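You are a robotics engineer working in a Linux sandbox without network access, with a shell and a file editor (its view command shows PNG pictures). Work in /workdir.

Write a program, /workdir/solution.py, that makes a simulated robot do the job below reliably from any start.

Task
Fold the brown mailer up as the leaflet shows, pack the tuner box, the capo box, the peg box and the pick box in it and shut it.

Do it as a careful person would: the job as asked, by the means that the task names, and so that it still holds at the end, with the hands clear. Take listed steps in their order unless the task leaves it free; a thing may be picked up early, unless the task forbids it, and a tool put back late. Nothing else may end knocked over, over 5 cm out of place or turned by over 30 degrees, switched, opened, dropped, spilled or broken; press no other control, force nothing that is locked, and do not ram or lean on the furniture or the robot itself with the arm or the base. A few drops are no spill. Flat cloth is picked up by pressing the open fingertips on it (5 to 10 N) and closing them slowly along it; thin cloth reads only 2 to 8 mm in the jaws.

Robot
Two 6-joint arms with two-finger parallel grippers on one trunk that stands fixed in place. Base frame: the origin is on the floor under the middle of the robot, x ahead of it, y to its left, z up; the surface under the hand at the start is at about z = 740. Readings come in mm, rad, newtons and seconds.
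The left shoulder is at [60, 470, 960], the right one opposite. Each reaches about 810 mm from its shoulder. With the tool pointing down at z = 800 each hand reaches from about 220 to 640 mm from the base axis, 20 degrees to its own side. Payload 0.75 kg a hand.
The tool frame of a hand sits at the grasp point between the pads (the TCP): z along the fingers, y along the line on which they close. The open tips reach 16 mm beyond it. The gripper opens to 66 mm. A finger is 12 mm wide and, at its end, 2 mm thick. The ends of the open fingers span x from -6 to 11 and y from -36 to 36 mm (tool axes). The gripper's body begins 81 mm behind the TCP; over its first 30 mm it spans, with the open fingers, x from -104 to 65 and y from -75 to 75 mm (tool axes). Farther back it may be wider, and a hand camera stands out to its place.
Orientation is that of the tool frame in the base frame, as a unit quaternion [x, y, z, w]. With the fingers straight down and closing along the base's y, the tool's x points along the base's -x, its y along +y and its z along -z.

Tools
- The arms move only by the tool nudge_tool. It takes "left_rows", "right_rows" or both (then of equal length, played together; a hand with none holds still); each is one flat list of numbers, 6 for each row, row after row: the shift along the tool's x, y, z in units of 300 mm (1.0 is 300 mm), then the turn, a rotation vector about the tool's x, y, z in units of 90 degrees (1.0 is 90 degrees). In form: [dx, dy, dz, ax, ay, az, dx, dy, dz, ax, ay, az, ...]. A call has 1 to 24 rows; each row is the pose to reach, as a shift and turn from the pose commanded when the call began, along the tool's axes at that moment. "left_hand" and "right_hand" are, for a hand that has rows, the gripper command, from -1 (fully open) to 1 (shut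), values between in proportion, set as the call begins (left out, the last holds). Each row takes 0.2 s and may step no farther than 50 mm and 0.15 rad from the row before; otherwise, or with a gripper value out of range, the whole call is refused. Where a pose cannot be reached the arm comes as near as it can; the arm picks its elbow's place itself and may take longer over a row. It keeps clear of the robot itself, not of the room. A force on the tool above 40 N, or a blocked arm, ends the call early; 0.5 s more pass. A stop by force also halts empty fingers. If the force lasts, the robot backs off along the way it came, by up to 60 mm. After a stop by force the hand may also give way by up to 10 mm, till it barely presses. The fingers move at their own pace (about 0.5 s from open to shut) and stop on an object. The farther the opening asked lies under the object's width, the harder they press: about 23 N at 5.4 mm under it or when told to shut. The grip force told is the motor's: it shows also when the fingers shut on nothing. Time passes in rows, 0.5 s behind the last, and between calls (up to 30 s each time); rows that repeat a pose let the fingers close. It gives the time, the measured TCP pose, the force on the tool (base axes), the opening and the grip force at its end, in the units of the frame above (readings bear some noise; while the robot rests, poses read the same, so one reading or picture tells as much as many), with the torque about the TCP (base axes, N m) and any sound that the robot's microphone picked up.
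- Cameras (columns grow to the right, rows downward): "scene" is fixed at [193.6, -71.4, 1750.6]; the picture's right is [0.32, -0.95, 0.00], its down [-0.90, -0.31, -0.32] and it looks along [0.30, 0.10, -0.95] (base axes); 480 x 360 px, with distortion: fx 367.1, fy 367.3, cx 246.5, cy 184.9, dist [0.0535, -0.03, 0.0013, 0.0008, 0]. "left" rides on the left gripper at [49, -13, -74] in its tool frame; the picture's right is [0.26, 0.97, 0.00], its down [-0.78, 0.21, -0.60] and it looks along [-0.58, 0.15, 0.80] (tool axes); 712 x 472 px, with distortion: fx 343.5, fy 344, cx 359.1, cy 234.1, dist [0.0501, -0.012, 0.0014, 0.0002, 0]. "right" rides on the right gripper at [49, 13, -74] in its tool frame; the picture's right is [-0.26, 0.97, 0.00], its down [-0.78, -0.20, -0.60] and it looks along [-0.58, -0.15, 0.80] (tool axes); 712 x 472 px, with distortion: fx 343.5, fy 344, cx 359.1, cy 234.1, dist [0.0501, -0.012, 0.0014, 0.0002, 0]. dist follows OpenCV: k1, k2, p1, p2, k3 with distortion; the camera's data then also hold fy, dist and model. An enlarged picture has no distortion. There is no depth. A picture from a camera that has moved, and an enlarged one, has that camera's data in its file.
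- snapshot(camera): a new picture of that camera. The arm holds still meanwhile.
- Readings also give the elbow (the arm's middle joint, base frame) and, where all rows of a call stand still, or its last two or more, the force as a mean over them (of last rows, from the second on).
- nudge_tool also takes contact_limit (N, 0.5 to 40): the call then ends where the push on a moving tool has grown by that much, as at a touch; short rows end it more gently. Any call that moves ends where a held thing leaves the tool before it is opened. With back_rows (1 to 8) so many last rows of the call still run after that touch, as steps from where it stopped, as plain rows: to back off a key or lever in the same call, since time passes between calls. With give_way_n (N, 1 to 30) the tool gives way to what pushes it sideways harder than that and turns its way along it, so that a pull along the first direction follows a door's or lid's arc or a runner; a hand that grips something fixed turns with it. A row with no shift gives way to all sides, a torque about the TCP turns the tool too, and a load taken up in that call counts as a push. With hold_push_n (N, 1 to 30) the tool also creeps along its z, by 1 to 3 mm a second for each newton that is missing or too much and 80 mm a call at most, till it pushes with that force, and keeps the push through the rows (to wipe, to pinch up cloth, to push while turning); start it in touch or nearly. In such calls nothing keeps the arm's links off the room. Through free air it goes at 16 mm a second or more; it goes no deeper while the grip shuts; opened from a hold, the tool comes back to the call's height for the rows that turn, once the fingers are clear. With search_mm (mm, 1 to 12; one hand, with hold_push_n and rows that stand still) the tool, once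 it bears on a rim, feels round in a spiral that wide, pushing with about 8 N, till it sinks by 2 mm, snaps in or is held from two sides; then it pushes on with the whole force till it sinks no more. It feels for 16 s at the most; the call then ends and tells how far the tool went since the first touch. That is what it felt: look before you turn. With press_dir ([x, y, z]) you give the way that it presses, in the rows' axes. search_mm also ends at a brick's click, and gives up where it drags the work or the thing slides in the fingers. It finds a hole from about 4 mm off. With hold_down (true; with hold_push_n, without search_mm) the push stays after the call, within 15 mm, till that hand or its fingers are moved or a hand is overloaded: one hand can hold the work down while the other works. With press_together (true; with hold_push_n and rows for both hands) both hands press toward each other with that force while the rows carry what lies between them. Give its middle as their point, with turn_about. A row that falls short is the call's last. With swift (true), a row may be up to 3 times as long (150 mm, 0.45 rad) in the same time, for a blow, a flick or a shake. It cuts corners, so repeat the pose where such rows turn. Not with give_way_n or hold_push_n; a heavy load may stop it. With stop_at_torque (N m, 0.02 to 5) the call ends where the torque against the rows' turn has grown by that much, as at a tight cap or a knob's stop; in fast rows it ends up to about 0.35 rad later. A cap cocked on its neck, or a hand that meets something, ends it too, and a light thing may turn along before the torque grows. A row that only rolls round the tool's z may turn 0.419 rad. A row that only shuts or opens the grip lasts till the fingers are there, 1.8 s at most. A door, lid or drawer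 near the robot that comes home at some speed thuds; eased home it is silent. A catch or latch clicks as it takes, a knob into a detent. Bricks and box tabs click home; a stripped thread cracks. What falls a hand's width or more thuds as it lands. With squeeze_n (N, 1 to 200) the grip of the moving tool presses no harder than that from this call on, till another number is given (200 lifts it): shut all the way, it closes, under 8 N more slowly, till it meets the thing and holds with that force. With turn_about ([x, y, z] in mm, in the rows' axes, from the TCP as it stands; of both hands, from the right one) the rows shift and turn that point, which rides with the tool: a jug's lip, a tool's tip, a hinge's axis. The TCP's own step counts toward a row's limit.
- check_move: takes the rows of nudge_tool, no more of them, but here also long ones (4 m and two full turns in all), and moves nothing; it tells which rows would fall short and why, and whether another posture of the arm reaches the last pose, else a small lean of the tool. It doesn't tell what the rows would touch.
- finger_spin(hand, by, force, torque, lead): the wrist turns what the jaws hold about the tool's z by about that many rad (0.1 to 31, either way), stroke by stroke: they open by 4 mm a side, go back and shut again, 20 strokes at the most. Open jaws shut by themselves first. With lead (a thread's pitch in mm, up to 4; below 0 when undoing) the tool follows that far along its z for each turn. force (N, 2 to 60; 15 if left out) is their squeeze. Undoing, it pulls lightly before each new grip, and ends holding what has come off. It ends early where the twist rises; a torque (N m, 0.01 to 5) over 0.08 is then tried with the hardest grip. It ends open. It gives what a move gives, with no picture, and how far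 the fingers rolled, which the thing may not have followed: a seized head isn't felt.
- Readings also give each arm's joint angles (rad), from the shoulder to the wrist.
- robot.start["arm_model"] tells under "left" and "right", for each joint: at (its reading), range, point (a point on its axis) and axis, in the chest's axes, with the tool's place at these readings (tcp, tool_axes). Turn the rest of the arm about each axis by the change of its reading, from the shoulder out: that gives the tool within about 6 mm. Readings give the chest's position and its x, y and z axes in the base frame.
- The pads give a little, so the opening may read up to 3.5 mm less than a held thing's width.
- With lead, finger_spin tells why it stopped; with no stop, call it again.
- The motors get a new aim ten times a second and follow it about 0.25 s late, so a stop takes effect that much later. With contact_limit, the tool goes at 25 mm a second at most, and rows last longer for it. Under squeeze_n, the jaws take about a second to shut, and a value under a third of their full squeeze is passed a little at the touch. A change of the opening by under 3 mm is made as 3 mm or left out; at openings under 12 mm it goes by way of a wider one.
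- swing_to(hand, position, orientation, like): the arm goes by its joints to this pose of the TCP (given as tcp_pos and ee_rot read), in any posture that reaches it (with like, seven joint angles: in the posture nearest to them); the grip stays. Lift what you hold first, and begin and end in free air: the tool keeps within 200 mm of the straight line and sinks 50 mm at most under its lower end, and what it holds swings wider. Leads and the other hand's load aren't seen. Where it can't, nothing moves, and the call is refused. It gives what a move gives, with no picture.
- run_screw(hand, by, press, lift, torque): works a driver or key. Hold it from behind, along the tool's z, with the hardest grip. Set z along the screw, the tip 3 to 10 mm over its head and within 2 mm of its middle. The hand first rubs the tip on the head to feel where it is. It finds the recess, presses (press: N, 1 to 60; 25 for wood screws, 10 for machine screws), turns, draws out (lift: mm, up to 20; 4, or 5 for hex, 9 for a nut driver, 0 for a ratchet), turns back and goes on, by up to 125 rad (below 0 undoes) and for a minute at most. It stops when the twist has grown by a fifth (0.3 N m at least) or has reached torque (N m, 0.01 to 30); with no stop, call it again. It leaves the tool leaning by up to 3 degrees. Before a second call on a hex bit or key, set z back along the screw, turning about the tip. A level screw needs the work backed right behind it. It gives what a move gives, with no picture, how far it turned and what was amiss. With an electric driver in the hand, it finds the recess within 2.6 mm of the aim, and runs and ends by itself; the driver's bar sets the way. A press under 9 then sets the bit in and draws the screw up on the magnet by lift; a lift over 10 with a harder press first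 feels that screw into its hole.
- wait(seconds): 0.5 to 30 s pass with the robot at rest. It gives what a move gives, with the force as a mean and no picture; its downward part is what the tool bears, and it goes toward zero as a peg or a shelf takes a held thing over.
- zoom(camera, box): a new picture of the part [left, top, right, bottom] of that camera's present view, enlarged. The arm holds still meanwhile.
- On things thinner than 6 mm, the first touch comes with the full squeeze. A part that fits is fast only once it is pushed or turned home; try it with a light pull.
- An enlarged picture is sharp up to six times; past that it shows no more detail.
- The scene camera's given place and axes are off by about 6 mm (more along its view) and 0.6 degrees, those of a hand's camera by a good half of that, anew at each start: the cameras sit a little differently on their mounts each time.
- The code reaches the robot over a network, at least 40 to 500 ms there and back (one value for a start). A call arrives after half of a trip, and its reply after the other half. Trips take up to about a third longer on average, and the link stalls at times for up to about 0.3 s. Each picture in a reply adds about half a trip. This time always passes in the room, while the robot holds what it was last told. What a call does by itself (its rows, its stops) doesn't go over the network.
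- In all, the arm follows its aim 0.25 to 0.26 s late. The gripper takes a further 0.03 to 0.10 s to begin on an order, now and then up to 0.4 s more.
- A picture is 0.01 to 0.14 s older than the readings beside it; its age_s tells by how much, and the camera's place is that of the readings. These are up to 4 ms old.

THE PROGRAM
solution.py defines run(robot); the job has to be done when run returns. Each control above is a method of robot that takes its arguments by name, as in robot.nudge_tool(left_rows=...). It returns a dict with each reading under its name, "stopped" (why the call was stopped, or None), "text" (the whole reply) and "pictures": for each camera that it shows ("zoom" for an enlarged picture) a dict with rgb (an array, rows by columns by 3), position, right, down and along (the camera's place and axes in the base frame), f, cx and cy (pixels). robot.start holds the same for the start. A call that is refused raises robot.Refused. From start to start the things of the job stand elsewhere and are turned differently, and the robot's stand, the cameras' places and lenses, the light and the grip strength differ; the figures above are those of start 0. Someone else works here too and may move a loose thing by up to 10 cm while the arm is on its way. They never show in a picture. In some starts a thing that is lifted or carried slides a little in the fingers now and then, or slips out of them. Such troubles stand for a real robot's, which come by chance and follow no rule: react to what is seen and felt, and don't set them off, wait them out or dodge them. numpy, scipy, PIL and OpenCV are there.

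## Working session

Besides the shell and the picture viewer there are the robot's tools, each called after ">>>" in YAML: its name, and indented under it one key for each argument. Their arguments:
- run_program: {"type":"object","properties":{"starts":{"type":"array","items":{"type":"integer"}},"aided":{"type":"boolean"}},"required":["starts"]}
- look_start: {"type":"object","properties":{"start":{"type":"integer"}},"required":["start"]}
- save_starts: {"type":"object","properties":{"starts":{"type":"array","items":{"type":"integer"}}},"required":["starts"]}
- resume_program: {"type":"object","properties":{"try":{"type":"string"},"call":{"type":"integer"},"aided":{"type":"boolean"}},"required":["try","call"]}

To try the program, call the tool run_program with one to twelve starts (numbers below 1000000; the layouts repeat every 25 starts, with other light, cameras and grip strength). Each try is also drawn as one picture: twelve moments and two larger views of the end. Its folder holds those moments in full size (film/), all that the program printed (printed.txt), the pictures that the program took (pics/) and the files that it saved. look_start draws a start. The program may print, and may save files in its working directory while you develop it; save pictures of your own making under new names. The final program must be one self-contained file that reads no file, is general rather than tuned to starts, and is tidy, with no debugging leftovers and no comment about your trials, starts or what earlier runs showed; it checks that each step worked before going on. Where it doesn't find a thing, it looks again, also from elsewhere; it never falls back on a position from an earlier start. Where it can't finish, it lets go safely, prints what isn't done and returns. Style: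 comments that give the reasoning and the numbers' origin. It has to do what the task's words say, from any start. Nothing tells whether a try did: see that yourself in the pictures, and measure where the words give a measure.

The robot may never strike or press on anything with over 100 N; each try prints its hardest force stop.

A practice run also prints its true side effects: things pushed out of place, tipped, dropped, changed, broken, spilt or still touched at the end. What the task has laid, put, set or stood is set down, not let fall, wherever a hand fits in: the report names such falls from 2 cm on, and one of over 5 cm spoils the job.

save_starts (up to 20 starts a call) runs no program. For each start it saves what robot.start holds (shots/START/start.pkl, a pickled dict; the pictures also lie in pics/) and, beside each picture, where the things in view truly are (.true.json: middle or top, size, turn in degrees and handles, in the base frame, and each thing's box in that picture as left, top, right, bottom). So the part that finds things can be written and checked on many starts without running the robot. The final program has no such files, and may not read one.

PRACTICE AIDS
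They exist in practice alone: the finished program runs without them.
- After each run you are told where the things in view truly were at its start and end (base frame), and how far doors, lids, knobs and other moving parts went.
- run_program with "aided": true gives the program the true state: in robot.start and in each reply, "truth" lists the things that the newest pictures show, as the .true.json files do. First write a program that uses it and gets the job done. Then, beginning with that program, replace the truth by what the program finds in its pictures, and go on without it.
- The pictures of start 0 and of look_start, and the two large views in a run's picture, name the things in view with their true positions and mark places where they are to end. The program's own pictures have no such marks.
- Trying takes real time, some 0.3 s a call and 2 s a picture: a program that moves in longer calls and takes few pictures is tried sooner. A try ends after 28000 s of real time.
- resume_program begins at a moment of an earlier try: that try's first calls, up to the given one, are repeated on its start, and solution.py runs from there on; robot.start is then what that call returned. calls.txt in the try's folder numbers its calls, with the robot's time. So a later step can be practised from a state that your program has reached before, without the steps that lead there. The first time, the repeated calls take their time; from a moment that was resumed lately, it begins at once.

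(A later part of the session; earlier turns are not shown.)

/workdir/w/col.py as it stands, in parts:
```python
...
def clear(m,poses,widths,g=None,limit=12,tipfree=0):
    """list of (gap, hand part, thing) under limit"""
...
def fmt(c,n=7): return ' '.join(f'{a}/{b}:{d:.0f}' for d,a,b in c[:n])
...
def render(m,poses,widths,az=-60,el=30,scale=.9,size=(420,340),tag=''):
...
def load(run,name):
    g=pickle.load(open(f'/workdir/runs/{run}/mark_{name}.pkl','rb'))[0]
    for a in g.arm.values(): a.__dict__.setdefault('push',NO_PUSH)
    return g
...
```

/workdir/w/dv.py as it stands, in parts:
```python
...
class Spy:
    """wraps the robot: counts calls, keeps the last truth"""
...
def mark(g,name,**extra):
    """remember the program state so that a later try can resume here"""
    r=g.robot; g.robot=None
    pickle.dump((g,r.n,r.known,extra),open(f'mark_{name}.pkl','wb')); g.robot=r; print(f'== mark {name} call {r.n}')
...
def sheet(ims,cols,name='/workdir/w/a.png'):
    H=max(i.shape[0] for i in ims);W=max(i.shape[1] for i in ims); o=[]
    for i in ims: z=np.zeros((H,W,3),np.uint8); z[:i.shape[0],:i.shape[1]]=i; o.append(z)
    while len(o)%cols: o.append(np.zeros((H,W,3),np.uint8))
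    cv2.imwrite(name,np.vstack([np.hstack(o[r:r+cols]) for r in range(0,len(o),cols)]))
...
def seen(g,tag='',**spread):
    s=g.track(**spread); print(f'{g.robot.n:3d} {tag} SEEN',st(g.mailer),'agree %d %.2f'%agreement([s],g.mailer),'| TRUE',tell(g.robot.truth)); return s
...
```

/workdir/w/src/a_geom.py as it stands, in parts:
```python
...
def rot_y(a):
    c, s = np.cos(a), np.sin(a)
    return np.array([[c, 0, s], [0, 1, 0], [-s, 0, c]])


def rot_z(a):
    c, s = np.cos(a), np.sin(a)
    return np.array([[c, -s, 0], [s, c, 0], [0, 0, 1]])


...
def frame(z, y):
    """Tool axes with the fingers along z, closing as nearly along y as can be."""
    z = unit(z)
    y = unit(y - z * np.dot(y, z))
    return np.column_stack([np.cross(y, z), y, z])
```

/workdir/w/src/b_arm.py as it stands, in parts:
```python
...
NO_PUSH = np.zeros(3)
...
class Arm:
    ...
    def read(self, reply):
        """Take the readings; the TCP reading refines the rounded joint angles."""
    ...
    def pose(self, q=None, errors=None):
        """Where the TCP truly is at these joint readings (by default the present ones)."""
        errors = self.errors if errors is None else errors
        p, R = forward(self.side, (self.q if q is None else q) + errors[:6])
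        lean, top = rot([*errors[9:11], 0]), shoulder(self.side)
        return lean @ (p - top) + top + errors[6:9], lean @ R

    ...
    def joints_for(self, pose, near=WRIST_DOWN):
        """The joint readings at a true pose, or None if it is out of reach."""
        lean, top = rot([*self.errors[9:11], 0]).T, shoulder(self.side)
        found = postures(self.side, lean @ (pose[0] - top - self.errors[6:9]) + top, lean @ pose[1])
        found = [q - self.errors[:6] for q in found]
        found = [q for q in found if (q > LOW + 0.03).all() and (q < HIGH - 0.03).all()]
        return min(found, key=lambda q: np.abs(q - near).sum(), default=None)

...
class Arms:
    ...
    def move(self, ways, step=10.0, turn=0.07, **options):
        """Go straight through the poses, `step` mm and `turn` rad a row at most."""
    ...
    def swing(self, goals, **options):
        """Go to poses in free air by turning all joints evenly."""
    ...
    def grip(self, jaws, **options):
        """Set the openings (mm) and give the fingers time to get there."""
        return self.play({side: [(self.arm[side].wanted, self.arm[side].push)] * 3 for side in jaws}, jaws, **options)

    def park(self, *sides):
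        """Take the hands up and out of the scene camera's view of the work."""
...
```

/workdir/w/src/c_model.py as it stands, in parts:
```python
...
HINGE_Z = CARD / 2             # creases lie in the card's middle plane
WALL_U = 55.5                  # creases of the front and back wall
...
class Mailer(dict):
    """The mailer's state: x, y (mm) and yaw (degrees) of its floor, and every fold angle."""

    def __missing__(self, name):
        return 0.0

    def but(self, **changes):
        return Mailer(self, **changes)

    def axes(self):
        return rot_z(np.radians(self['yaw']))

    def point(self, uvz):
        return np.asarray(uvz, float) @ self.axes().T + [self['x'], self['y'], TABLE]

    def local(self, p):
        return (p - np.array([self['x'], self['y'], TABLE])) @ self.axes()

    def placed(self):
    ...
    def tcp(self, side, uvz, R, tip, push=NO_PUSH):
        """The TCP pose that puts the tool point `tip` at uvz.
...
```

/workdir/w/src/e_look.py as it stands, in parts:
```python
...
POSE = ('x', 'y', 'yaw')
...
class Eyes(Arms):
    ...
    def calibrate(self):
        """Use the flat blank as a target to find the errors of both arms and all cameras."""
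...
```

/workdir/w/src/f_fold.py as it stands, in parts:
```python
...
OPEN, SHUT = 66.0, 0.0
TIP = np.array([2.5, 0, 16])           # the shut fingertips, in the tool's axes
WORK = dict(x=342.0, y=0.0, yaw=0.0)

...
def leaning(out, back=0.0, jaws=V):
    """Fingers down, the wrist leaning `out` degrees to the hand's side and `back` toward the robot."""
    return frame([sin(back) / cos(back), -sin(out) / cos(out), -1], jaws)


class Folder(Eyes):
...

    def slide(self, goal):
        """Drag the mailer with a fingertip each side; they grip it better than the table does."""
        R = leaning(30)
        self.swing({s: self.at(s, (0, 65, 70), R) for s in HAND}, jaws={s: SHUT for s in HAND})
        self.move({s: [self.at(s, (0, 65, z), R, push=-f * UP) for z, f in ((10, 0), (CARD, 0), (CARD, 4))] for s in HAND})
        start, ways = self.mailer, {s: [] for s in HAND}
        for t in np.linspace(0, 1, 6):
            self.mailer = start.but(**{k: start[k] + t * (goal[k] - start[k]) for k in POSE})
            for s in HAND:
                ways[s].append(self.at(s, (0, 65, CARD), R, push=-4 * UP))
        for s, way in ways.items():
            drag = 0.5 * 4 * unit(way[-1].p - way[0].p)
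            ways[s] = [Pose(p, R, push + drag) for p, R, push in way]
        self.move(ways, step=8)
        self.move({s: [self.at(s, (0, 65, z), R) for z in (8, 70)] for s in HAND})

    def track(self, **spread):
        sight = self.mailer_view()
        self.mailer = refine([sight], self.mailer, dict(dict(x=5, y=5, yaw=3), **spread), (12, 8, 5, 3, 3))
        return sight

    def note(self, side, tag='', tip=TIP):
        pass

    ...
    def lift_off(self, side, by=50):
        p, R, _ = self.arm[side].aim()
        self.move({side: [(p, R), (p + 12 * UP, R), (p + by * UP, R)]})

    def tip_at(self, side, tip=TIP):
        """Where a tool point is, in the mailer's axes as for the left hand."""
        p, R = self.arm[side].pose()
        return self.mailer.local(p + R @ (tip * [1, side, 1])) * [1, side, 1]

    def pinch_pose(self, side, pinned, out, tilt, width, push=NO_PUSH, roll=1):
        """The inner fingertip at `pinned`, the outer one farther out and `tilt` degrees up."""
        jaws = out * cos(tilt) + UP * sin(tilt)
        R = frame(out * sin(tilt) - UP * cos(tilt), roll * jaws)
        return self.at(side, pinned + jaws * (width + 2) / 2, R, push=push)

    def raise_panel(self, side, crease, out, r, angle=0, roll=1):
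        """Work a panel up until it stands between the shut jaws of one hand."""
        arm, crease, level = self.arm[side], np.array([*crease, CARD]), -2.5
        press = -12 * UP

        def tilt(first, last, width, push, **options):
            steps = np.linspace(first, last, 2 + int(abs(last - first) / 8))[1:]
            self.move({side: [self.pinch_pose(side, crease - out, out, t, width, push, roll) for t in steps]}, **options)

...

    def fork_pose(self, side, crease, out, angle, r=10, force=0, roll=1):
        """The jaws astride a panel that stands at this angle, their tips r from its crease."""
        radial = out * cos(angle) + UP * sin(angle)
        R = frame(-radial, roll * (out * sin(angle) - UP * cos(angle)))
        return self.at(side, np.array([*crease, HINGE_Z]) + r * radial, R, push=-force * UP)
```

```bash
cd /workdir; python - <<'E'
p='w/src/f_fold.py'; s=open(p).read()
i=s.index('    def slide(')
j=s.index('    def track(')
s=s[:i]+'''    def slide(self, goal):
        """Drag the mailer with a fingertip each side; they grip it better than the table does."""
        R, press = leaning(30), 4.0
        self.swing({s: self.at(s, (0, 65, 70), R) for s in HAND}, jaws={s: SHUT for s in HAND})
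        self.move({s: [self.at(s, (0, 65, z), R, push=-f * UP) for z, f in ((10, 0), (CARD, 0), (CARD, press))] for s in HAND})
        start, ways = self.mailer, {s: [] for s in HAND}
        for t in np.linspace(0, 1, 6):
            self.mailer = start.but(**{k: start[k] + t * (goal[k] - start[k]) for k in POSE})
            for s in HAND:
                ways[s].append(self.at(s, (0, 65, CARD), R, push=-press * UP))
        for s, way in ways.items():
            steps = np.diff([pose.p for pose in way], axis=0)
            ways[s] = [Pose(p, R, push + SLIDING * press * step / (np.linalg.norm(step) + 0.1))
                       for (p, R, push), step in zip(way, [steps[0], *steps])]
        self.move(ways, step=8)
        R = leaning(30)
        self.move({s: [self.at(s, (0, 65, z), R) for z in (CARD, 10, 70)] for s in HAND})

'''+s[j:]
s=s.replace("WORK = dict(","SLIDING = 0.5                          # friction of card on the table\nWORK = dict(")
i=s.index('    def raise_panel(')
j=s.index('    def fork_pose(')
s=s[:i]+'''    def raise_panel(self, side, crease, out, r, angle=0, roll=1, stages=5):
        """Work a panel up until it stands between the shut jaws of one hand."""
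        arm, pinned, level = self.arm[side], np.array([*crease, CARD]) - 5 * out, -2.5
        press = -13 * UP

        def tilt(first, last, width, push, **options):
            steps = np.linspace(first, last, 2 + int(abs(last - first) / 8))[1:]
            self.move({side: [self.pinch_pose(side, pinned, out, t, width, push, roll) for t in steps]}, **options)

        width = min(OPEN, r * cos(angle) + 9)
        above, near, on, pressed = (self.pinch_pose(side, pinned + z * UP, out, level, width, push, roll)
                                    for z, push in ((70, NO_PUSH), (9, NO_PUSH), (0, NO_PUSH), (0, press)))
        self.swing({side: above}, jaws={side: width})
        self.move({side: [near, on, pressed]}, step=8)
        self.note(side, 'down')
        for _ in range(stages):
            self.grip({side: r - 12 if angle < 8 else SHUT}, squeeze_n=8.5 if angle < 28 else 14)
            self.grip({side: r - 12 if angle < 8 else SHUT})
            self.note(side, 'pinched')
            width = arm.width
            if width < 35:
                break
            if width > r - 6:
                pinned = pinned + out * ((self.tip_at(side) - pinned) @ out - width / 2 - 1)
            tilt(level, 54, width, press - 3 * out, turn=0.05)
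            self.note(side, 'up')
            if arm.width < width - 8 and angle < 28:
                return False
            tilt(54, 25, width, press)
            tilt(25, level, min(width + 8, OPEN), press, jaws={side: min(width + 8, OPEN)})
            self.note(side, 'level')
            angle += 18
        else:
            return True
        self.move({side: [self.pinch_pose(side, pinned, out, level, CARD, press, roll)]}, squeeze_n=200, step=3)
        self.note(side, 'shut')
        return True

'''+s[j:]
open(p,'w').write(s)
E
cat > solution.py <<'E'
import sys
sys.path.insert(0,'/workdir/w')
from col import *
def run(robot):
    g=Folder(Spy(robot)); g.park(); g.calibrate(); mark(g,'cal')
    for k in range(3):
        g.slide(dict(x=345,y=0,yaw=0)); g.park(); seen(g,x=10,y=10)
        if abs(g.mailer['x']-345)<5 and abs(g.mailer['y'])<8 and abs(g.mailer['yaw'])<3: break
    mark(g,'flat')
    for s in HAND:
        print(g.raise_panel(s,(0,INNER_V),V,EDGE_V-INNER_V,stages=1)); g.lift_off(s,70); g.park(); g.mailer['inner'+TAG[s]]=18; seen(g,**{'inner'+TAG[s]:15})
    mark(g,'inner')
    s=LEFT
    if not g.raise_panel(s,(-WALL_U,60),-U,56.5): return
    at=g.tip_at(s); c=(at[0],at[1]); r=at[2]-HINGE_Z+3
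    g.move({s:[g.fork_pose(s,c,-U,b,r,8) for b in (95,105,115,125,132,138)]}); g.note(s,'fork')
    mark(g,'forked',c=c,r=r)
    g.robot.wait(seconds=30); g.grip({s:SHUT}); g.note(s,'waited')
    g.move({s:[g.fork_pose(s,c,-U,b,r,2) for b in (125,110,95,85)]}); g.note(s,'back')
    g.grip({s:20}); g.note(s,'open')
    g.lift_off(s,80); g.park(); g.mailer['front']=80; seen(g,front=20)
E
```

```text
(no output)
```

>>> run_program:
  starts: [1,2,4]
  aided: true

```text
start 1: the program ran to its end; ended at 309 s after 111 calls; force stops 0; side effects: none; picture: runs/035_start1/film.png
truly, at the start (base frame, mm): brown mailer middle [323.0, -29.0, 741.0], turned -101.0 degrees; tuner box middle [378.0, 284.0, 750.0], turned -118.0 degrees; brown mailer inside top [327.0, -30.0, 743.0], turned -101.0 degrees; capo box middle [513.0, 248.0, 749.0], turned -106.0 degrees; peg box middle [564.0, -276.0, 750.0], turned -86.0 degrees; pick box middle [352.0, -281.0, 749.0], turned -80.0 degrees; brown mailer left inner wall middle [360.0, 152.0, 741.0], turned to 0.0 degrees (shut 90.0, open 0.0); brown mailer left wall top middle [354.0, 122.0, 741.0], turned to 0.0 degrees (shut 90.0, open 0.0); brown mailer left outer wall middle [347.0, 90.0, 741.0], turned to -0.0 degrees (shut 90.0, open 0.0); brown mailer left back ear middle [427.0, 66.0, 741.0], turned to 0.0 degrees (shut 90.0, open 0.0); brown mailer left front ear middle [265.0, 99.0, 741.0], turned to -0.0 degrees (shut 90.0, open 0.0); brown mailer left lid wing middle [508.0, 38.0, 741.0], turned to 0.0 degrees (shut 90.0, open 0.0); brown mailer right outer wall middle [299.0, -149.0, 741.0], turned to -0.0 degrees (shut 90.0, open 0.0); brown mailer right wall top middle [292.0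, -180.0, 741.0], turned to 0.0 degrees (shut 90.0, open 0.0); brown mailer right inner wall middle [286.0, -211.0, 741.0], turned to 0.0 degrees (shut 90.0, open 0.0); brown mailer right back ear middle [381.0, -158.0, 741.0], turned to 0.0 degrees (shut 90.0, open 0.0)
truly, at the end (base frame, mm): brown mailer middle [343.0, 1.0, 742.0], turned -93.0 degrees; tuner box middle [378.0, 284.0, 750.0], turned -118.0 degrees; brown mailer inside top [347.0, 1.0, 743.0], turned -93.0 degrees; capo box middle [513.0, 248.0, 749.0], turned -106.0 degrees; peg box middle [564.0, -276.0, 750.0], turned -86.0 degrees; pick box middle [352.0, -281.0, 749.0], turned -80.0 degrees; brown mailer left inner wall middle [353.0, 184.0, 751.0], turned to 20.0 degrees (shut 90.0, open 0.0); brown mailer right inner wall middle [333.0, -182.0, 751.0], turned to 20.3 degrees (shut 90.0, open 0.0); brown mailer left wall top middle [351.0, 155.0, 742.0], turned to -0.9 degrees (shut 90.0, open 0.0); brown mailer right wall top middle [335.0, -153.0, 742.0], turned to -0.8 degrees (shut 90.0, open 0.0); brown mailer left front ear middle [288.0, 119.0, 768.0], turned to 0.0 degrees (shut 90.0, open 0.0); brown mailer right front ear middle [275.0, -110.0, 768.0], turned to 0.2 degrees (shut 90.0, open 0.0); brown mailer left outer wall middle [350.0, 123.0, 742.0], turned to 0.3 degrees (shut 90.0, open 0.0); brown mailer right outer wall middle [336.0, -121.0, 742.0], turned to 0.2 degrees (shut 90.0, open 0.0); brown mailer right back ear middle [419.0, -118.0, 742.0], turned to 0.3 degrees (shut 90.0, open 0.0); brown mailer left back ear middle [432.0, 111.0, 742.0], turned to 0.3 degrees (shut 90.0, open 0.0)
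truly, parts that move: brown mailer left inner wall turns from 90 (shut) to 0 (open) degrees: 0 at the start, 0 to 56.2 on the way, 20 at the end; brown mailer left wall top turns from 90 (shut) to 0 (open) degrees: 0 at the start, -2.1 to 3.7 on the way, -0.9 at the end; brown mailer left outer wall turns from 90 (shut) to 0 (open) degrees: -0 at the start, -0.2 to 0.8 on the way, 0.3 at the end; brown mailer left back ear turns from 90 (shut) to 0 (open) degrees: 0 at the start, 0 to 0.3 on the way, 0.3 at the end; brown mailer left front ear turns from 90 (shut) to 0 (open) degrees: -0 at the start, -0 to -0 on the way, 0 at the end; brown mailer left lid wing turns from 90 (shut) to 0 (open) degrees: 0 at the start, 0 to 0.1 on the way, 0.1 at the end; brown mailer right outer wall turns from 90 (shut) to 0 (open) degrees: -0 at the start, -0.2 to 0.4 on the way, 0.2 at the end; brown mailer right wall top turns from 90 (shut) to 0 (open) degrees: 0 at the start, -2.3 to 5.6 on the way, -0.8 at the end
 19.] w 63.7 sq 0.1 innerL=18 topL=-2 @351,-1,-3
True
 75  SEEN x=346.0 y=-0.0 yaw=-2.4 innerL=16 agree 334 0.97 | TRUE innerL=19 topL=-1 @351,-1,-3
 77 down r tip [  -1.1 -184.6    1.5] lag [ 1.1 -0.1  0. ] F [ 2.  3. 17.] w 63.4 sq 0.0  @351,-1,-3
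 79 pinched r tip [  -1.3 -183.8    1.6] lag [ 1.3 -0.9 -0.1] F [-2. -0. 14.] w 57.1 sq 8.2  @351,-2,-3
 81 up r tip [  -0.9 -169.9   25. ] lag [ 0.9 -1.7  1.9] F [-0. -5. 25.] w 54.4 sq 7.4 innerR=57 @352,-2,-3
 83 level r tip [  -0.5 -188.7    1.8] lag [ 0.5  1.  -0.2] F [ 2.  3. 18.] w 65.5 sq 1.0 innerR=18 topR=-2 @352,0,-3
True
 86  SEEN x=347.6 y=1.3 yaw=-2.7 innerL=16 innerR=17 agree 333 0.97 | TRUE innerL=19 innerR=19 topL=-1 topR=-1 @352,0,-3
== mark inner call 86
 88 down l tip [-86.3  61.2   2. ] lag [ 2.1 -1.2 -0.5] F [-1.  1. 19.] w 64.1 sq 0.1 innerL=19 topL=-1 topR=-1 @352,0,-3
 90 pinched l tip [-84.4  61.3   2.1] lag [ 0.2 -1.3 -0.5] F [ 2. -1. 19.] w 57.7 sq 8.6 innerL=19 topL=-1 topR=-1 @352,0,-3
 92 up l tip [-70.   60.8  25.7] lag [-2.2 -0.8  1.4] F [-0. -6. 26.] w 55.6 sq 8.1 front=54 innerL=19 topL=-1 topR=-1 @353,-1,-4
 94 level l tip [-87.2  61.2   2.2] lag [-1.2 -1.2 -0.6] F [ 1.  0. 19.] w 65.6 sq 0.1 front=22 innerL=20 topL=-1 topR=-1 @353,-1,-4
 96 pinched l tip [-86.   61.8   2.1] lag [-2.5 -1.8 -0.5] F [ 0.  2. 18.] w 49.4 sq 8.1 front=22 innerL=20 topL=-1 topR=-1 @348,0,-3
 98 up l tip [-70.5  60.7  22.4] lag [ 0.8 -0.7  1.4] F [-6. -2. 27.] w 45.2 sq 8.0 front=81 innerL=20 topL=-1 topR=-1 @349,-1,-3
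100 level l tip [-85.6  60.5   2.2] lag [ 1.3 -0.5 -0.5] F [ 1. -2. 18.] w 57.4 sq 0.0 front=40 innerL=20 topL=-1 topR=-1 @350,-2,-3
102 pinched l tip [-72.8  63.9   3.3] lag [-11.5  -3.9  -1.6] F [ 6. -4. 16.] w 3.0 sq 13.2 front=80 innerL=20 topL=-1 @337,3,-2
103 shut l tip [-68.2  60.1   3.2] lag [11.1 -0.1 -0.3] F [-7.  5. 23.] w 2.2 sq 21.4 front=86 innerL=20 topL=-1 @340,-1,-3
104 fork l tip [-64.   60.4   4.8] lag [-0.8 -0.2 -0.2] F [-4.  1. 16.] w 2.4 sq 20.5 front=129 innerL=20 topL=-1 @342,-2,-4
== mark forked call 104
106 waited l tip [-62.7  60.5   5.2] lag [-2.  -0.3 -0.6] F [-1. -1. 14.] w 2.2 sq 21.0 front=130 innerL=20 @342,-2,-4
107 back l tip [-66.5  61.9   5.3] lag [-2.1 -1.8  0.9] F [ 2. -2.  1.] w 2.0 sq 21.3 front=85 innerL=20 @342,1,-3
108 open l tip [-68.8  61.8   5.7] lag [ 0.2 -1.7  0.5] F [-3.  4.  0.] w 20.0 sq 0.0 front=77 innerL=20 @342,1,-3
111  SEEN x=338.3 y=2.2 yaw=-3.0 innerL=16 innerR=17 front=74 agree 325 0.96 | TRUE innerL=20 innerR=20 @343,1,-3

start 2: the program ran to its end; ended at 258 s after 87 calls; force stops 0; side effects: starter box front is still touched; picture: runs/035_start2/film.png
truly, at the start (base frame, mm): brown mailer middle [359.0, 21.0, 741.0], turned -115.0 degrees; tuner box middle [424.0, 303.0, 750.0], turned -82.0 degrees; brown mailer inside top [363.0, 20.0, 743.0], turned -115.0 degrees; capo box middle [670.0, 206.0, 749.0], turned -59.0 degrees; peg box middle [526.0, -222.0, 750.0], turned -85.0 degrees; pick box middle [491.0, -317.0, 749.0], turned -89.0 degrees; brown mailer left wall top middle [424.0, 161.0, 741.0], turned to 0.0 degrees (shut 90.0, open 0.0); brown mailer left outer wall middle [410.0, 132.0, 741.0], turned to -0.0 degrees (shut 90.0, open 0.0); brown mailer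 left inner wall middle [437.0, 189.0, 741.0], turned to 0.0 degrees (shut 90.0, open 0.0); brown mailer left front ear middle [332.0, 160.0, 741.0], turned to -0.0 degrees (shut 90.0, open 0.0); brown mailer left back ear middle [482.0, 90.0, 741.0], turned to 0.0 degrees (shut 90.0, open 0.0); brown mailer front wall middle [283.0, 57.0, 741.0], turned to 0.0 degrees (shut 90.0, open 0.0); brown mailer back wall middle [435.0, -14.0, 741.0], turned to -0.0 degrees (shut 90.0, open 0.0); brown mailer left lid wing middle [554.0, 44.0, 741.0], turned to 0.0 degrees (shut 90.0, open 0.0); brown mailer right inner wall middle [281.0, -147.0, 741.0], turned to 0.0 degrees (shut 90.0, open 0.0); brown mailer right wall top middle [294.0, -118.0, 741.0], turned to 0.0 degrees (shut 90.0, open 0.0)
truly, at the end (base frame, mm): brown mailer middle [340.0, 12.0, 742.0], turned -110.0 degrees; tuner box middle [424.0, 303.0, 750.0], turned -82.0 degrees; brown mailer inside top [344.0, 11.0, 743.0], turned -110.0 degrees; capo box middle [670.0, 206.0, 749.0], turned -59.0 degrees; peg box middle [526.0, -222.0, 750.0], turned -85.0 degrees; pick box middle [491.0, -317.0, 749.0], turned -89.0 degrees; brown mailer front wall middle [261.0, 40.0, 741.0], turned to 0.0 degrees (shut 90.0, open 0.0); brown mailer left front ear middle [300.0, 148.0, 742.0], turned to 0.1 degrees (shut 90.0, open 0.0); brown mailer left outer wall middle [381.0, 127.0, 742.0], turned to 0.0 degrees (shut 90.0, open 0.0); brown mailer left wall top middle [391.0, 157.0, 742.0], turned to 0.8 degrees (shut 90.0, open 0.0); brown mailer back wall middle [419.0, -16.0, 742.0], turned to -0.0 degrees (shut 90.0, open 0.0); brown mailer left inner wall middle [402.0, 187.0, 742.0], turned to -0.6 degrees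 (shut 90.0, open 0.0); brown mailer left back ear middle [456.0, 92.0, 742.0], turned to 0.1 degrees (shut 90.0, open 0.0); brown mailer right front ear middle [224.0, -68.0, 742.0], turned to 0.5 degrees (shut 90.0, open 0.0); brown mailer right outer wall middle [299.0, -103.0, 742.0], turned to 0.2 degrees (shut 90.0, open 0.0); brown mailer right wall top middle [288.0, -133.0, 742.0], turned to 0.6 degrees (shut 90.0, open 0.0)
truly, parts that move: brown mailer left wall top turns from 90 (shut) to 0 (open) degrees: 0 at the start, 0 to 1.8 on the way, 0.8 at the end; brown mailer left outer wall turns from 90 (shut) to 0 (open) degrees: -0 at the start, -0.2 to 0.2 on the way, 0 at the end; brown mailer left inner wall turns from 90 (shut) to 0 (open) degrees: 0 at the start, -0.6 to 0 on the way, -0.6 at the end; brown mailer left front ear turns from 90 (shut) to 0 (open) degrees: -0 at the start, -0 to 0.1 on the way, 0.1 at the end; brown mailer left back ear turns from 90 (shut) to 0 (open) degrees: 0 at the start, 0 to 0.1 on the way, 0.1 at the end; brown mailer front wall turns from 90 (shut) to 0 (open) degrees: 0 at the start, 0 to 0.2 on the way, 0 at the end; brown mailer back wall turns from 90 (shut) to 0 (open) degrees: -0 at the start, -0.2 to 0.1 on the way, -0 at the end; brown mailer left lid wing turns from 90 (shut) to 0 (open) degrees: 0 at the start, 0 to 0 on the way, 0 at the end
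== mark cal call 47
 53  SEEN x=344.2 y=2.0 yaw=-0.6 agree 335 0.07 | TRUE  @351,1,-14
== mark flat call 53
 55 down l tip [ -0.8 185.3   0.8] lag [ 0.8 -0.6  0.8] F [-1. -0. 18.] w 63.2 sq 0.4 topL=1 @351,1,-14
 57 pinched l tip [ -2.2 181.2   1.2] lag [2.2 3.4 0.4] F [-1. -2. 15.] w 44.4 sq 4.6 topL=1 @343,6,-17
 59 up l tip [ -0.1 166.7  18.7] lag [ 0.1 -1.1  3.1] F [-6. 16. 24.] w 39.6 sq 0.1 topL=2 @342,3,-18
 61 level l tip [  0.1 179.6   1.3] lag [-0.1 -0.4  0.5] F [-0. -0. 16.] w 52.8 sq 0.1 topL=2 @341,1,-18
True
 64  SEEN x=343.7 y=1.5 yaw=0.4 innerL=15 agree 335 0.07 | TRUE topL=1 @341,0,-18
 66 down r tip [  -1.6 -185.9    1.6] lag [ 1.6  1.3 -0. ] F [-2. -1. 18.] w 63.2 sq 0.0  @342,0,-18
 68 pinched r tip [  -2.6 -181.3    1.9] lag [ 2.6 -3.3 -0.4] F [ 0.  4. 14.] w 42.8 sq 1.8  @341,-5,-19
 70 up r tip [  -0.9 -166.    19. ] lag [0.9 0.8 2.1] F [ -7. -18.  25.] w 38.4 sq 0.0 topR=2 @346,0,-20
 72 level r tip [   0.  -178.2    1.8] lag [-0.  -0.2  0. ] F [-1. -2. 16.] w 51.6 sq 1.1 topR=2 @345,2,-19
True
 75  SEEN x=345.6 y=1.4 yaw=0.1 innerL=15 innerR=22 agree 335 0.09 | TRUE topL=1 topR=1 @345,2,-19
== mark inner call 75
  !! call 77 left hand out of reach, approached as far as the arm can: row 13 (row 13: the arm would meet the robot's body; short by 9.0 mm and 0.017 rad)
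 77 down l tip [-85.6  60.1   0.8] lag [ 1.4 -0.1  0.7] F [ 2. -5. 16.] w 65.6 sq 0.0 topL=1 topR=1 @345,2,-19
 79 pinched l tip [-81.4  60.9   1. ] lag [-2.8 -0.9  0.6] F [-0. -0. 13.] w 47.2 sq 7.7 topL=1 topR=1 @341,3,-19
 81 up l tip [-67.1  61.   18.9] lag [ 2.2 -1.   4. ] F [-9.  1. 24.] w 41.2 sq 0.0 topL=1 @343,2,-20
 83 level l tip [-79.5  59.5   0.8] lag [0.4 0.5 0.9] F [-0. -3. 10.] w 55.2 sq 0.7  @346,1,-20
 85 pinched l tip [-77.5  60.5   1. ] lag [-1.6 -0.5  0.8] F [-0. -1. 12.] w 47.6 sq 8.0  @344,2,-20
 87 up l tip [-56.5  72.4   3.6] lag [ -8.6 -12.4  19.5] F [-3. -1.  8.] w 0.0 sq 16.6  @340,12,-20

start 4: the program ran to its end; ended at 233 s after 92 calls; force stops 0; side effects: starter box is still touched; starter box front is still touched; picture: runs/035_start4/film.png
truly, at the start (base frame, mm): brown mailer middle [349.0, 60.0, 741.0], turned -97.0 degrees; tuner box middle [433.0, 311.0, 750.0], turned -105.0 degrees; brown mailer inside top [353.0, 60.0, 743.0], turned -97.0 degrees; capo box middle [578.0, 210.0, 749.0], turned -72.0 degrees; peg box middle [603.0, -261.0, 750.0], turned -80.0 degrees; pick box middle [425.0, -305.0, 749.0], turned -103.0 degrees; brown mailer left wall top middle [368.0, 213.0, 741.0], turned to 0.0 degrees (shut 90.0, open 0.0); brown mailer left outer wall middle [364.0, 181.0, 741.0], turned to -0.0 degrees (shut 90.0, open 0.0); brown mailer left inner wall middle [372.0, 244.0, 741.0], turned to 0.0 degrees (shut 90.0, open 0.0); brown mailer left front ear middle [281.0, 184.0, 741.0], turned to -0.0 degrees (shut 90.0, open 0.0); brown mailer left back ear middle [445.0, 163.0, 741.0], turned to 0.0 degrees (shut 90.0, open 0.0); brown mailer right front ear middle [253.0,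 -43.0, 741.0], turned to -0.0 degrees (shut 90.0, open 0.0); brown mailer right wall top middle [330.0, -93.0, 741.0], turned to 0.0 degrees (shut 90.0, open 0.0); brown mailer right outer wall middle [334.0, -61.0, 741.0], turned to -0.0 degrees (shut 90.0, open 0.0); brown mailer right inner wall middle [326.0, -124.0, 741.0], turned to 0.0 degrees (shut 90.0, open 0.0); brown mailer front wall middle [266.0, 71.0, 741.0], turned to 0.0 degrees (shut 90.0, open 0.0)
truly, at the end (base frame, mm): brown mailer middle [352.0, 1.0, 741.0], turned -92.0 degrees; tuner box middle [433.0, 311.0, 750.0], turned -105.0 degrees; brown mailer inside top [356.0, 1.0, 743.0], turned -92.0 degrees; capo box middle [578.0, 210.0, 749.0], turned -72.0 degrees; peg box middle [603.0, -261.0, 750.0], turned -80.0 degrees; pick box middle [425.0, -305.0, 749.0], turned -103.0 degrees; brown mailer left front ear middle [305.0, 118.0, 768.0], turned to 0.0 degrees (shut 90.0, open 0.0); brown mailer front wall middle [301.0, 3.0, 769.0], turned to 98.6 degrees (shut 90.0, open 0.0); brown mailer left outer wall middle [357.0, 123.0, 742.0], turned to 0.2 degrees (shut 90.0, open 0.0); brown mailer left wall top middle [358.0, 155.0, 742.0], turned to -1.2 degrees (shut 90.0, open 0.0); brown mailer left inner wall middle [360.0, 185.0, 750.0], turned to 19.2 degrees (shut 90.0, open 0.0); brown mailer left back ear middle [439.0, 112.0, 742.0], turned to 0.0 degrees (shut 90.0, open 0.0); brown mailer back wall middle [436.0, -2.0, 742.0], turned to -0.0 degrees (shut 90.0, open 0.0); brown mailer right front ear middle [297.0, -111.0, 768.0], turned to 0.0 degrees (shut 90.0, open 0.0); brown mailer right outer wall middle [348.0, -121.0, 742.0], turned to 0.2 degrees (shut 90.0,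 open 0.0); brown mailer left lid wing middle [524.0, 98.0, 742.0], turned to 0.1 degrees (shut 90.0, open 0.0)
truly, parts that move: brown mailer left wall top turns from 90 (shut) to 0 (open) degrees: 0 at the start, -1.5 to 2.1 on the way, -1.2 at the end; brown mailer left outer wall turns from 90 (shut) to 0 (open) degrees: -0 at the start, -0.2 to 0.2 on the way, 0.2 at the end; brown mailer left inner wall turns from 90 (shut) to 0 (open) degrees: 0 at the start, 0 to 55.2 on the way, 19.2 at the end; brown mailer left front ear turns from 90 (shut) to 0 (open) degrees: -0 at the start, -0 to -0 on the way, 0 at the end; brown mailer left back ear turns from 90 (shut) to 0 (open) degrees: 0 at the start, 0 to 0 on the way, 0 at the end; brown mailer right front ear turns from 90 (shut) to 0 (open) degrees: -0 at the start, -0 to -0 on the way, 0 at the end; brown mailer right wall top turns from 90 (shut) to 0 (open) degrees: 0 at the start, -1.4 to 5.5 on the way, -1.2 at the end; brown mailer right outer wall turns from 90 (shut) to 0 (open) degrees: -0 at the start, -0.2 to 0.3 on the way, 0.2 at the end
== mark cal call 46
 52  SEEN x=348.9 y=10.6 yaw=-3.1 agree 333 0.96 | TRUE  @351,7,-4
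 58  SEEN x=347.1 y=2.1 yaw=-1.6 agree 334 0.96 | TRUE  @349,-1,-2
== mark flat call 58
 60 down l tip [ -1.3 186.    0.8] lag [ 1.3 -1.4  0.8] F [ 2. -0. 14.] w 63.8 sq 0.0  @349,-1,-2
 62 pinched l tip [ -2.4 184.4   0.8] lag [2.4 0.2 0.8] F [ 0. -1. 13.] w 55.8 sq 5.8  @349,1,-2
 64 up l tip [ -2.  171.3  24. ] lag [2.  1.2 2.4] F [ 5. -1. 22.] w 53.6 sq 6.4 innerL=55 @350,0,-2
 66 level l tip [ -1.6 188.7   0.8] lag [ 1.6 -0.4  0.8] F [-1. -1. 16.] w 64.1 sq 0.1 innerL=18 topL=-2 @350,-1,-2
True
 69  SEEN x=348.2 y=2.3 yaw=-1.1 innerL=16 agree 333 0.95 | TRUE innerL=19 topL=-1 @350,-1,-2
 71 down r tip [  -2.4 -185.3    1.3] lag [2.4 0.7 0.2] F [-2. -1. 16.] w 63.2 sq 0.1  @350,-1,-2
 73 pinched r tip [  -2.4 -183.6    1.3] lag [ 2.4 -1.   0.2] F [-0.  1. 13.] w 57.1 sq 7.4  @350,-2,-2
 75 up r tip [  -1.9 -169.3   24.3] lag [ 1.9 -2.2  2.6] F [ 1. -4. 24.] w 54.4 sq 7.6 innerR=56 @353,0,-2
 77 level r tip [  -1.  -187.2    1.4] lag [ 1.  -0.4  0.1] F [-0.  0. 19.] w 65.1 sq 0.6 innerR=20 topR=-1 @352,2,-2
True
 80  SEEN x=350.0 y=5.1 yaw=-1.4 innerL=16 innerR=17 agree 333 0.95 | TRUE innerL=19 innerR=20 topL=-1 topR=-1 @352,2,-2
== mark inner call 80
 82 down l tip [-85.8  60.5   0.9] lag [ 1.6 -0.5  0.7] F [-1.  1. 14.] w 64.4 sq 0.5 innerL=19 topL=-1 topR=-1 @352,2,-2
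 84 pinched l tip [-83.5  61.    1. ] lag [-0.7 -1.   0.6] F [ 2. -3. 13.] w 58.0 sq 5.7 innerL=19 topL=-1 topR=-1 @352,2,-2
 86 up l tip [-70.6  61.1  24.5] lag [-0.5 -1.1  2.8] F [-8.  0. 24.] w 55.8 sq 6.8 front=53 innerL=19 topL=-1 topR=-1 @352,2,-2
  !! call 88 left hand out of reach, approached as far as the arm can: row 10 (row 10: the arm would meet the robot's body; short by 4.0 mm and 0.017 rad)
 88 level l tip [-86.4  62.1   1.1] lag [-1.1 -2.1  0.4] F [ 4. -7. 11.] w 66.0 sq 0.2 front=23 innerL=19 topL=-1 topR=-1 @354,1,-2
 90 pinched l tip [-81.3  64.9   1.2] lag [-6.2 -4.9  0.3] F [ 4. -1. 11.] w 49.1 sq 7.0 front=23 innerL=19 topL=-1 topR=-1 @351,2,-2
 92 up l tip [-63.1  63.9  17. ] lag [-5.4 -3.9  6.7] F [-8.  1. 15.] w 33.8 sq 1.1 front=99 innerL=19 topL=-1 @352,1,-2
```

```bash
cd /workdir
python - <<'E'
p='w/src/c_model.py'; s=open(p).read()
s=s.replace('''    """The mailer's state: x, y (mm) and yaw (degrees) of its floor, and every fold angle."""
''','''    """The mailer's state: x, y (mm) and yaw (degrees) of its floor, how far the floor is
    tipped up about its front crease, and every fold angle."""
''')
s=s.replace('''        return rot_z(np.radians(self['yaw']))

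    def point(self, uvz):
        return np.asarray(uvz, float) @ self.axes().T + [self['x'], self['y'], TABLE]

    def local(self, p):
        return (p - np.array([self['x'], self['y'], TABLE])) @ self.axes()
''','''        return rot_z(np.radians(self['yaw'])) @ rot_y(-np.radians(self['tipped']))

    def point(self, uvz):
        front = np.array([self['x'] - WALL_U * cos(self['yaw']), self['y'] - WALL_U * sin(self['yaw']), TABLE])
        return (np.asarray(uvz, float) + [WALL_U, 0, 0]) @ self.axes().T + front

    def local(self, p):
        return (p - self.point([0, 0, 0])) @ self.axes()
''')
open(p,'w').write(s)
p='w/src/f_fold.py'; s=open(p).read()
s=s.replace("if arm.width < width - 8 and angle < 28:\n                return False","if arm.width < (r - 14 if angle < 8 else 1):\n                return False\n            width = arm.width")
s+='''
    def side_grip(self, side, angle, r=85, v=68, push=NO_PUSH, mailer=None, slant=20):
        """The jaws astride the lid's side edge, r from the back crease, with lid and wall at this angle."""
        radial, normal = U * cos(angle) + UP * sin(angle), UP * cos(angle) - U * sin(angle)
        R = frame(-V * cos(slant) - radial * sin(slant), normal)
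        return (mailer or self.mailer).tcp(side, np.array([WALL_U, v, HINGE_Z]) + r * radial, R, TIP, push)
'''
open(p,'w').write(s)
E
cat > w/t1.py <<'E'
import sys; sys.path.insert(0,'/workdir/w')
from col import *
g=load('035_start1','inner')
m0=Mailer(x=375,y=0,yaw=0,front=77,innerL=20,innerR=20)
ims=[]
for tipd,a in ((30,0),(15,28),(0,55),(0,90),(0,112),(0,135),(0,145),(0,150)):
    g.mailer=m=m0.but(tipped=tipd,back=a)
    B=g.side_grip(RIGHT,a); P={RIGHT:B}; W={RIGHT:3,LEFT:3}
    if tipd==30: P[LEFT]=g.fork_pose(LEFT,(-WALL_U,60),-U,77,5)
    c=[x for x in clear(m,P,W,g,25,0) if not(x[1][1]=='f' and x[2] in('lid','wingR','front','floor'))]
    print(tipd,a,fmt(c),np.round(g.arm[RIGHT].joints_for(B),2).tolist(), 'cam dir',m.axes().T@B.R[:,0])
    if a in (0,55,145): ims.append(render(m,P,W,az=-140,el=25))
best=[]
for u in (-10,5,20):
  for out in (45,55,65):
    for back in (-10,5,20):
      for jn,j in (('V',V),('-V',-V),('U',U),('-U',-U)):
        worst=(99,)
        for tipd,a in ((30,0),(0,55),(0,112)):
            m=m0.but(tipped=tipd,back=a); g.mailer=m
            A=m.tcp(LEFT,(u,-68,3),rot_y(np.radians(tipd))@leaning(out,back,j),TIP)
            c=[x for x in clear(m,{LEFT:A,RIGHT:g.side_grip(RIGHT,a)},{LEFT:0,RIGHT:3},g,40,0) if x[1][0]=='L' and not(x[1][:2]=='Lf' and x[2] in('floor','table','outerR'))]
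            if c: worst=min(worst,c[0]+(a,))
        best.append((worst,u,out,back,jn))
best.sort(key=lambda b:-b[0][0])
for b in best[:14]: print('%.0f'%b[0][0],b[0][1:],b[1:])
sheet(ims,3)
E
time python w/t1.py
```

```text
30 0 Lbar/deck:-0 Lmotor/deck:3 Rcam/wingR:4 Lf+/table:4 Lf+/frontearL:5 Lf-/frontearL:5 Lf-/table:10 [0.37, 1.05, 1.17, 1.49, 1.39, 2.02] cam dir [0.9 0.3 0. ]
15 28 Rcam/wingR:4 Rbar/wingR:14 Rdummy/innerR:15 Rf+/back:20 Rf-/back:20 Rf+/backearR:23 Rf-/backearR:23 [0.38, 1.02, 1.24, 1.47, 1.31, 1.78] cam dir [0.8 0.3 0.4]
0 55 Rcam/wingR:4 Rdummy/table:6 Rdummy/innerR:8 Rbar/wingR:14 Rf-/back:20 Rf+/back:20 Rf+/backearR:23 [0.4, 0.98, 1.35, 1.5, 1.22, 1.5] cam dir [0.5 0.3 0.8]
0 90 Rdummy/innerR:2 Rcam/wingR:4 Rbar/wingR:14 Rf+/back:20 Rf-/back:20 Rf+/backearR:23 Rf-/backearR:23 [0.48, 0.73, 1.79, 1.77, 0.99, 0.66] cam dir [0.  0.3 0.9]
0 112 Rdummy/innerR:-3 Rcam/wingR:4 Rdummy/table:14 Rbar/wingR:14 Rf+/back:20 Rf-/back:20 Rf+/backearR:23 [0.56, 0.68, 2.0, 2.09, 0.97, 0.03] cam dir [-0.4  0.3  0.9]
0 135 Rdummy/innerR:-8 Rdummy/table:1 Rcam/wingR:4 Rbar/innerR:10 Rbar/topR:10 Rbar/table:12 Rbar/frontearR:14 [0.64, 0.74, 2.14, 2.41, 1.11, -0.62] cam dir [-0.7  0.3  0.7]
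0 145 Rdummy/innerR:-11 Rbar/table:-9 Rdummy/table:-5 Rf-/frontearR:-3 Rbar/innerR:0 Rmotor/innerR:4 Rcam/wingR:4 [0.67, 0.8, 2.16, 2.52, 1.21, -0.87] cam dir [-0.8  0.3  0.5]
0 150 Rbar/table:-19 Rdummy/innerR:-13 Rf-/frontearR:-12 Rdummy/table:-8 Rbar/innerR:-4 Rmotor/innerR:-2 Rbar/topR:4 [0.69, 0.84, 2.16, 2.56, 1.26, -0.98] cam dir [-0.8  0.3  0.5]
-7 ('Lcam', 'lid', 112) (-10, 45, 20, '-V')
-10 ('Lmotor', 'flap', 112) (20, 45, 20, 'V')
-11 ('Lbar', 'table', 55) (20, 55, 20, 'V')
-12 ('Lbar', 'table', 55) (-10, 55, 20, '-V')
-14 ('Lcam', 'lid', 112) (20, 45, 20, '-V')
-16 ('Lmotor', 'wingL', 112) (-10, 55, 5, 'V')
-16 ('Lbar', 'lid', 112) (-10, 45, 20, '-U')
-16 ('Lmotor', 'flap', 112) (20, 45, 20, '-U')
-16 ('Lbar', 'lid', 112) (-10, 45, 20, 'U')
-16 ('Lcam', 'lid', 112) (5, 45, 20, '-V')
-16 ('Lbar', 'lid', 112) (-10, 55, 20, 'U')
-16 ('Lbar', 'front', 55) (5, 55, 20, 'U')
-16 ('Lbar', 'lid', 112) (5, 45, 20, 'U')
-16 ('Lbar', 'lid', 112) (5, 45, 20, '-U')
real	0m5.323s
user	0m5.301s
sys	0m0.140s
```

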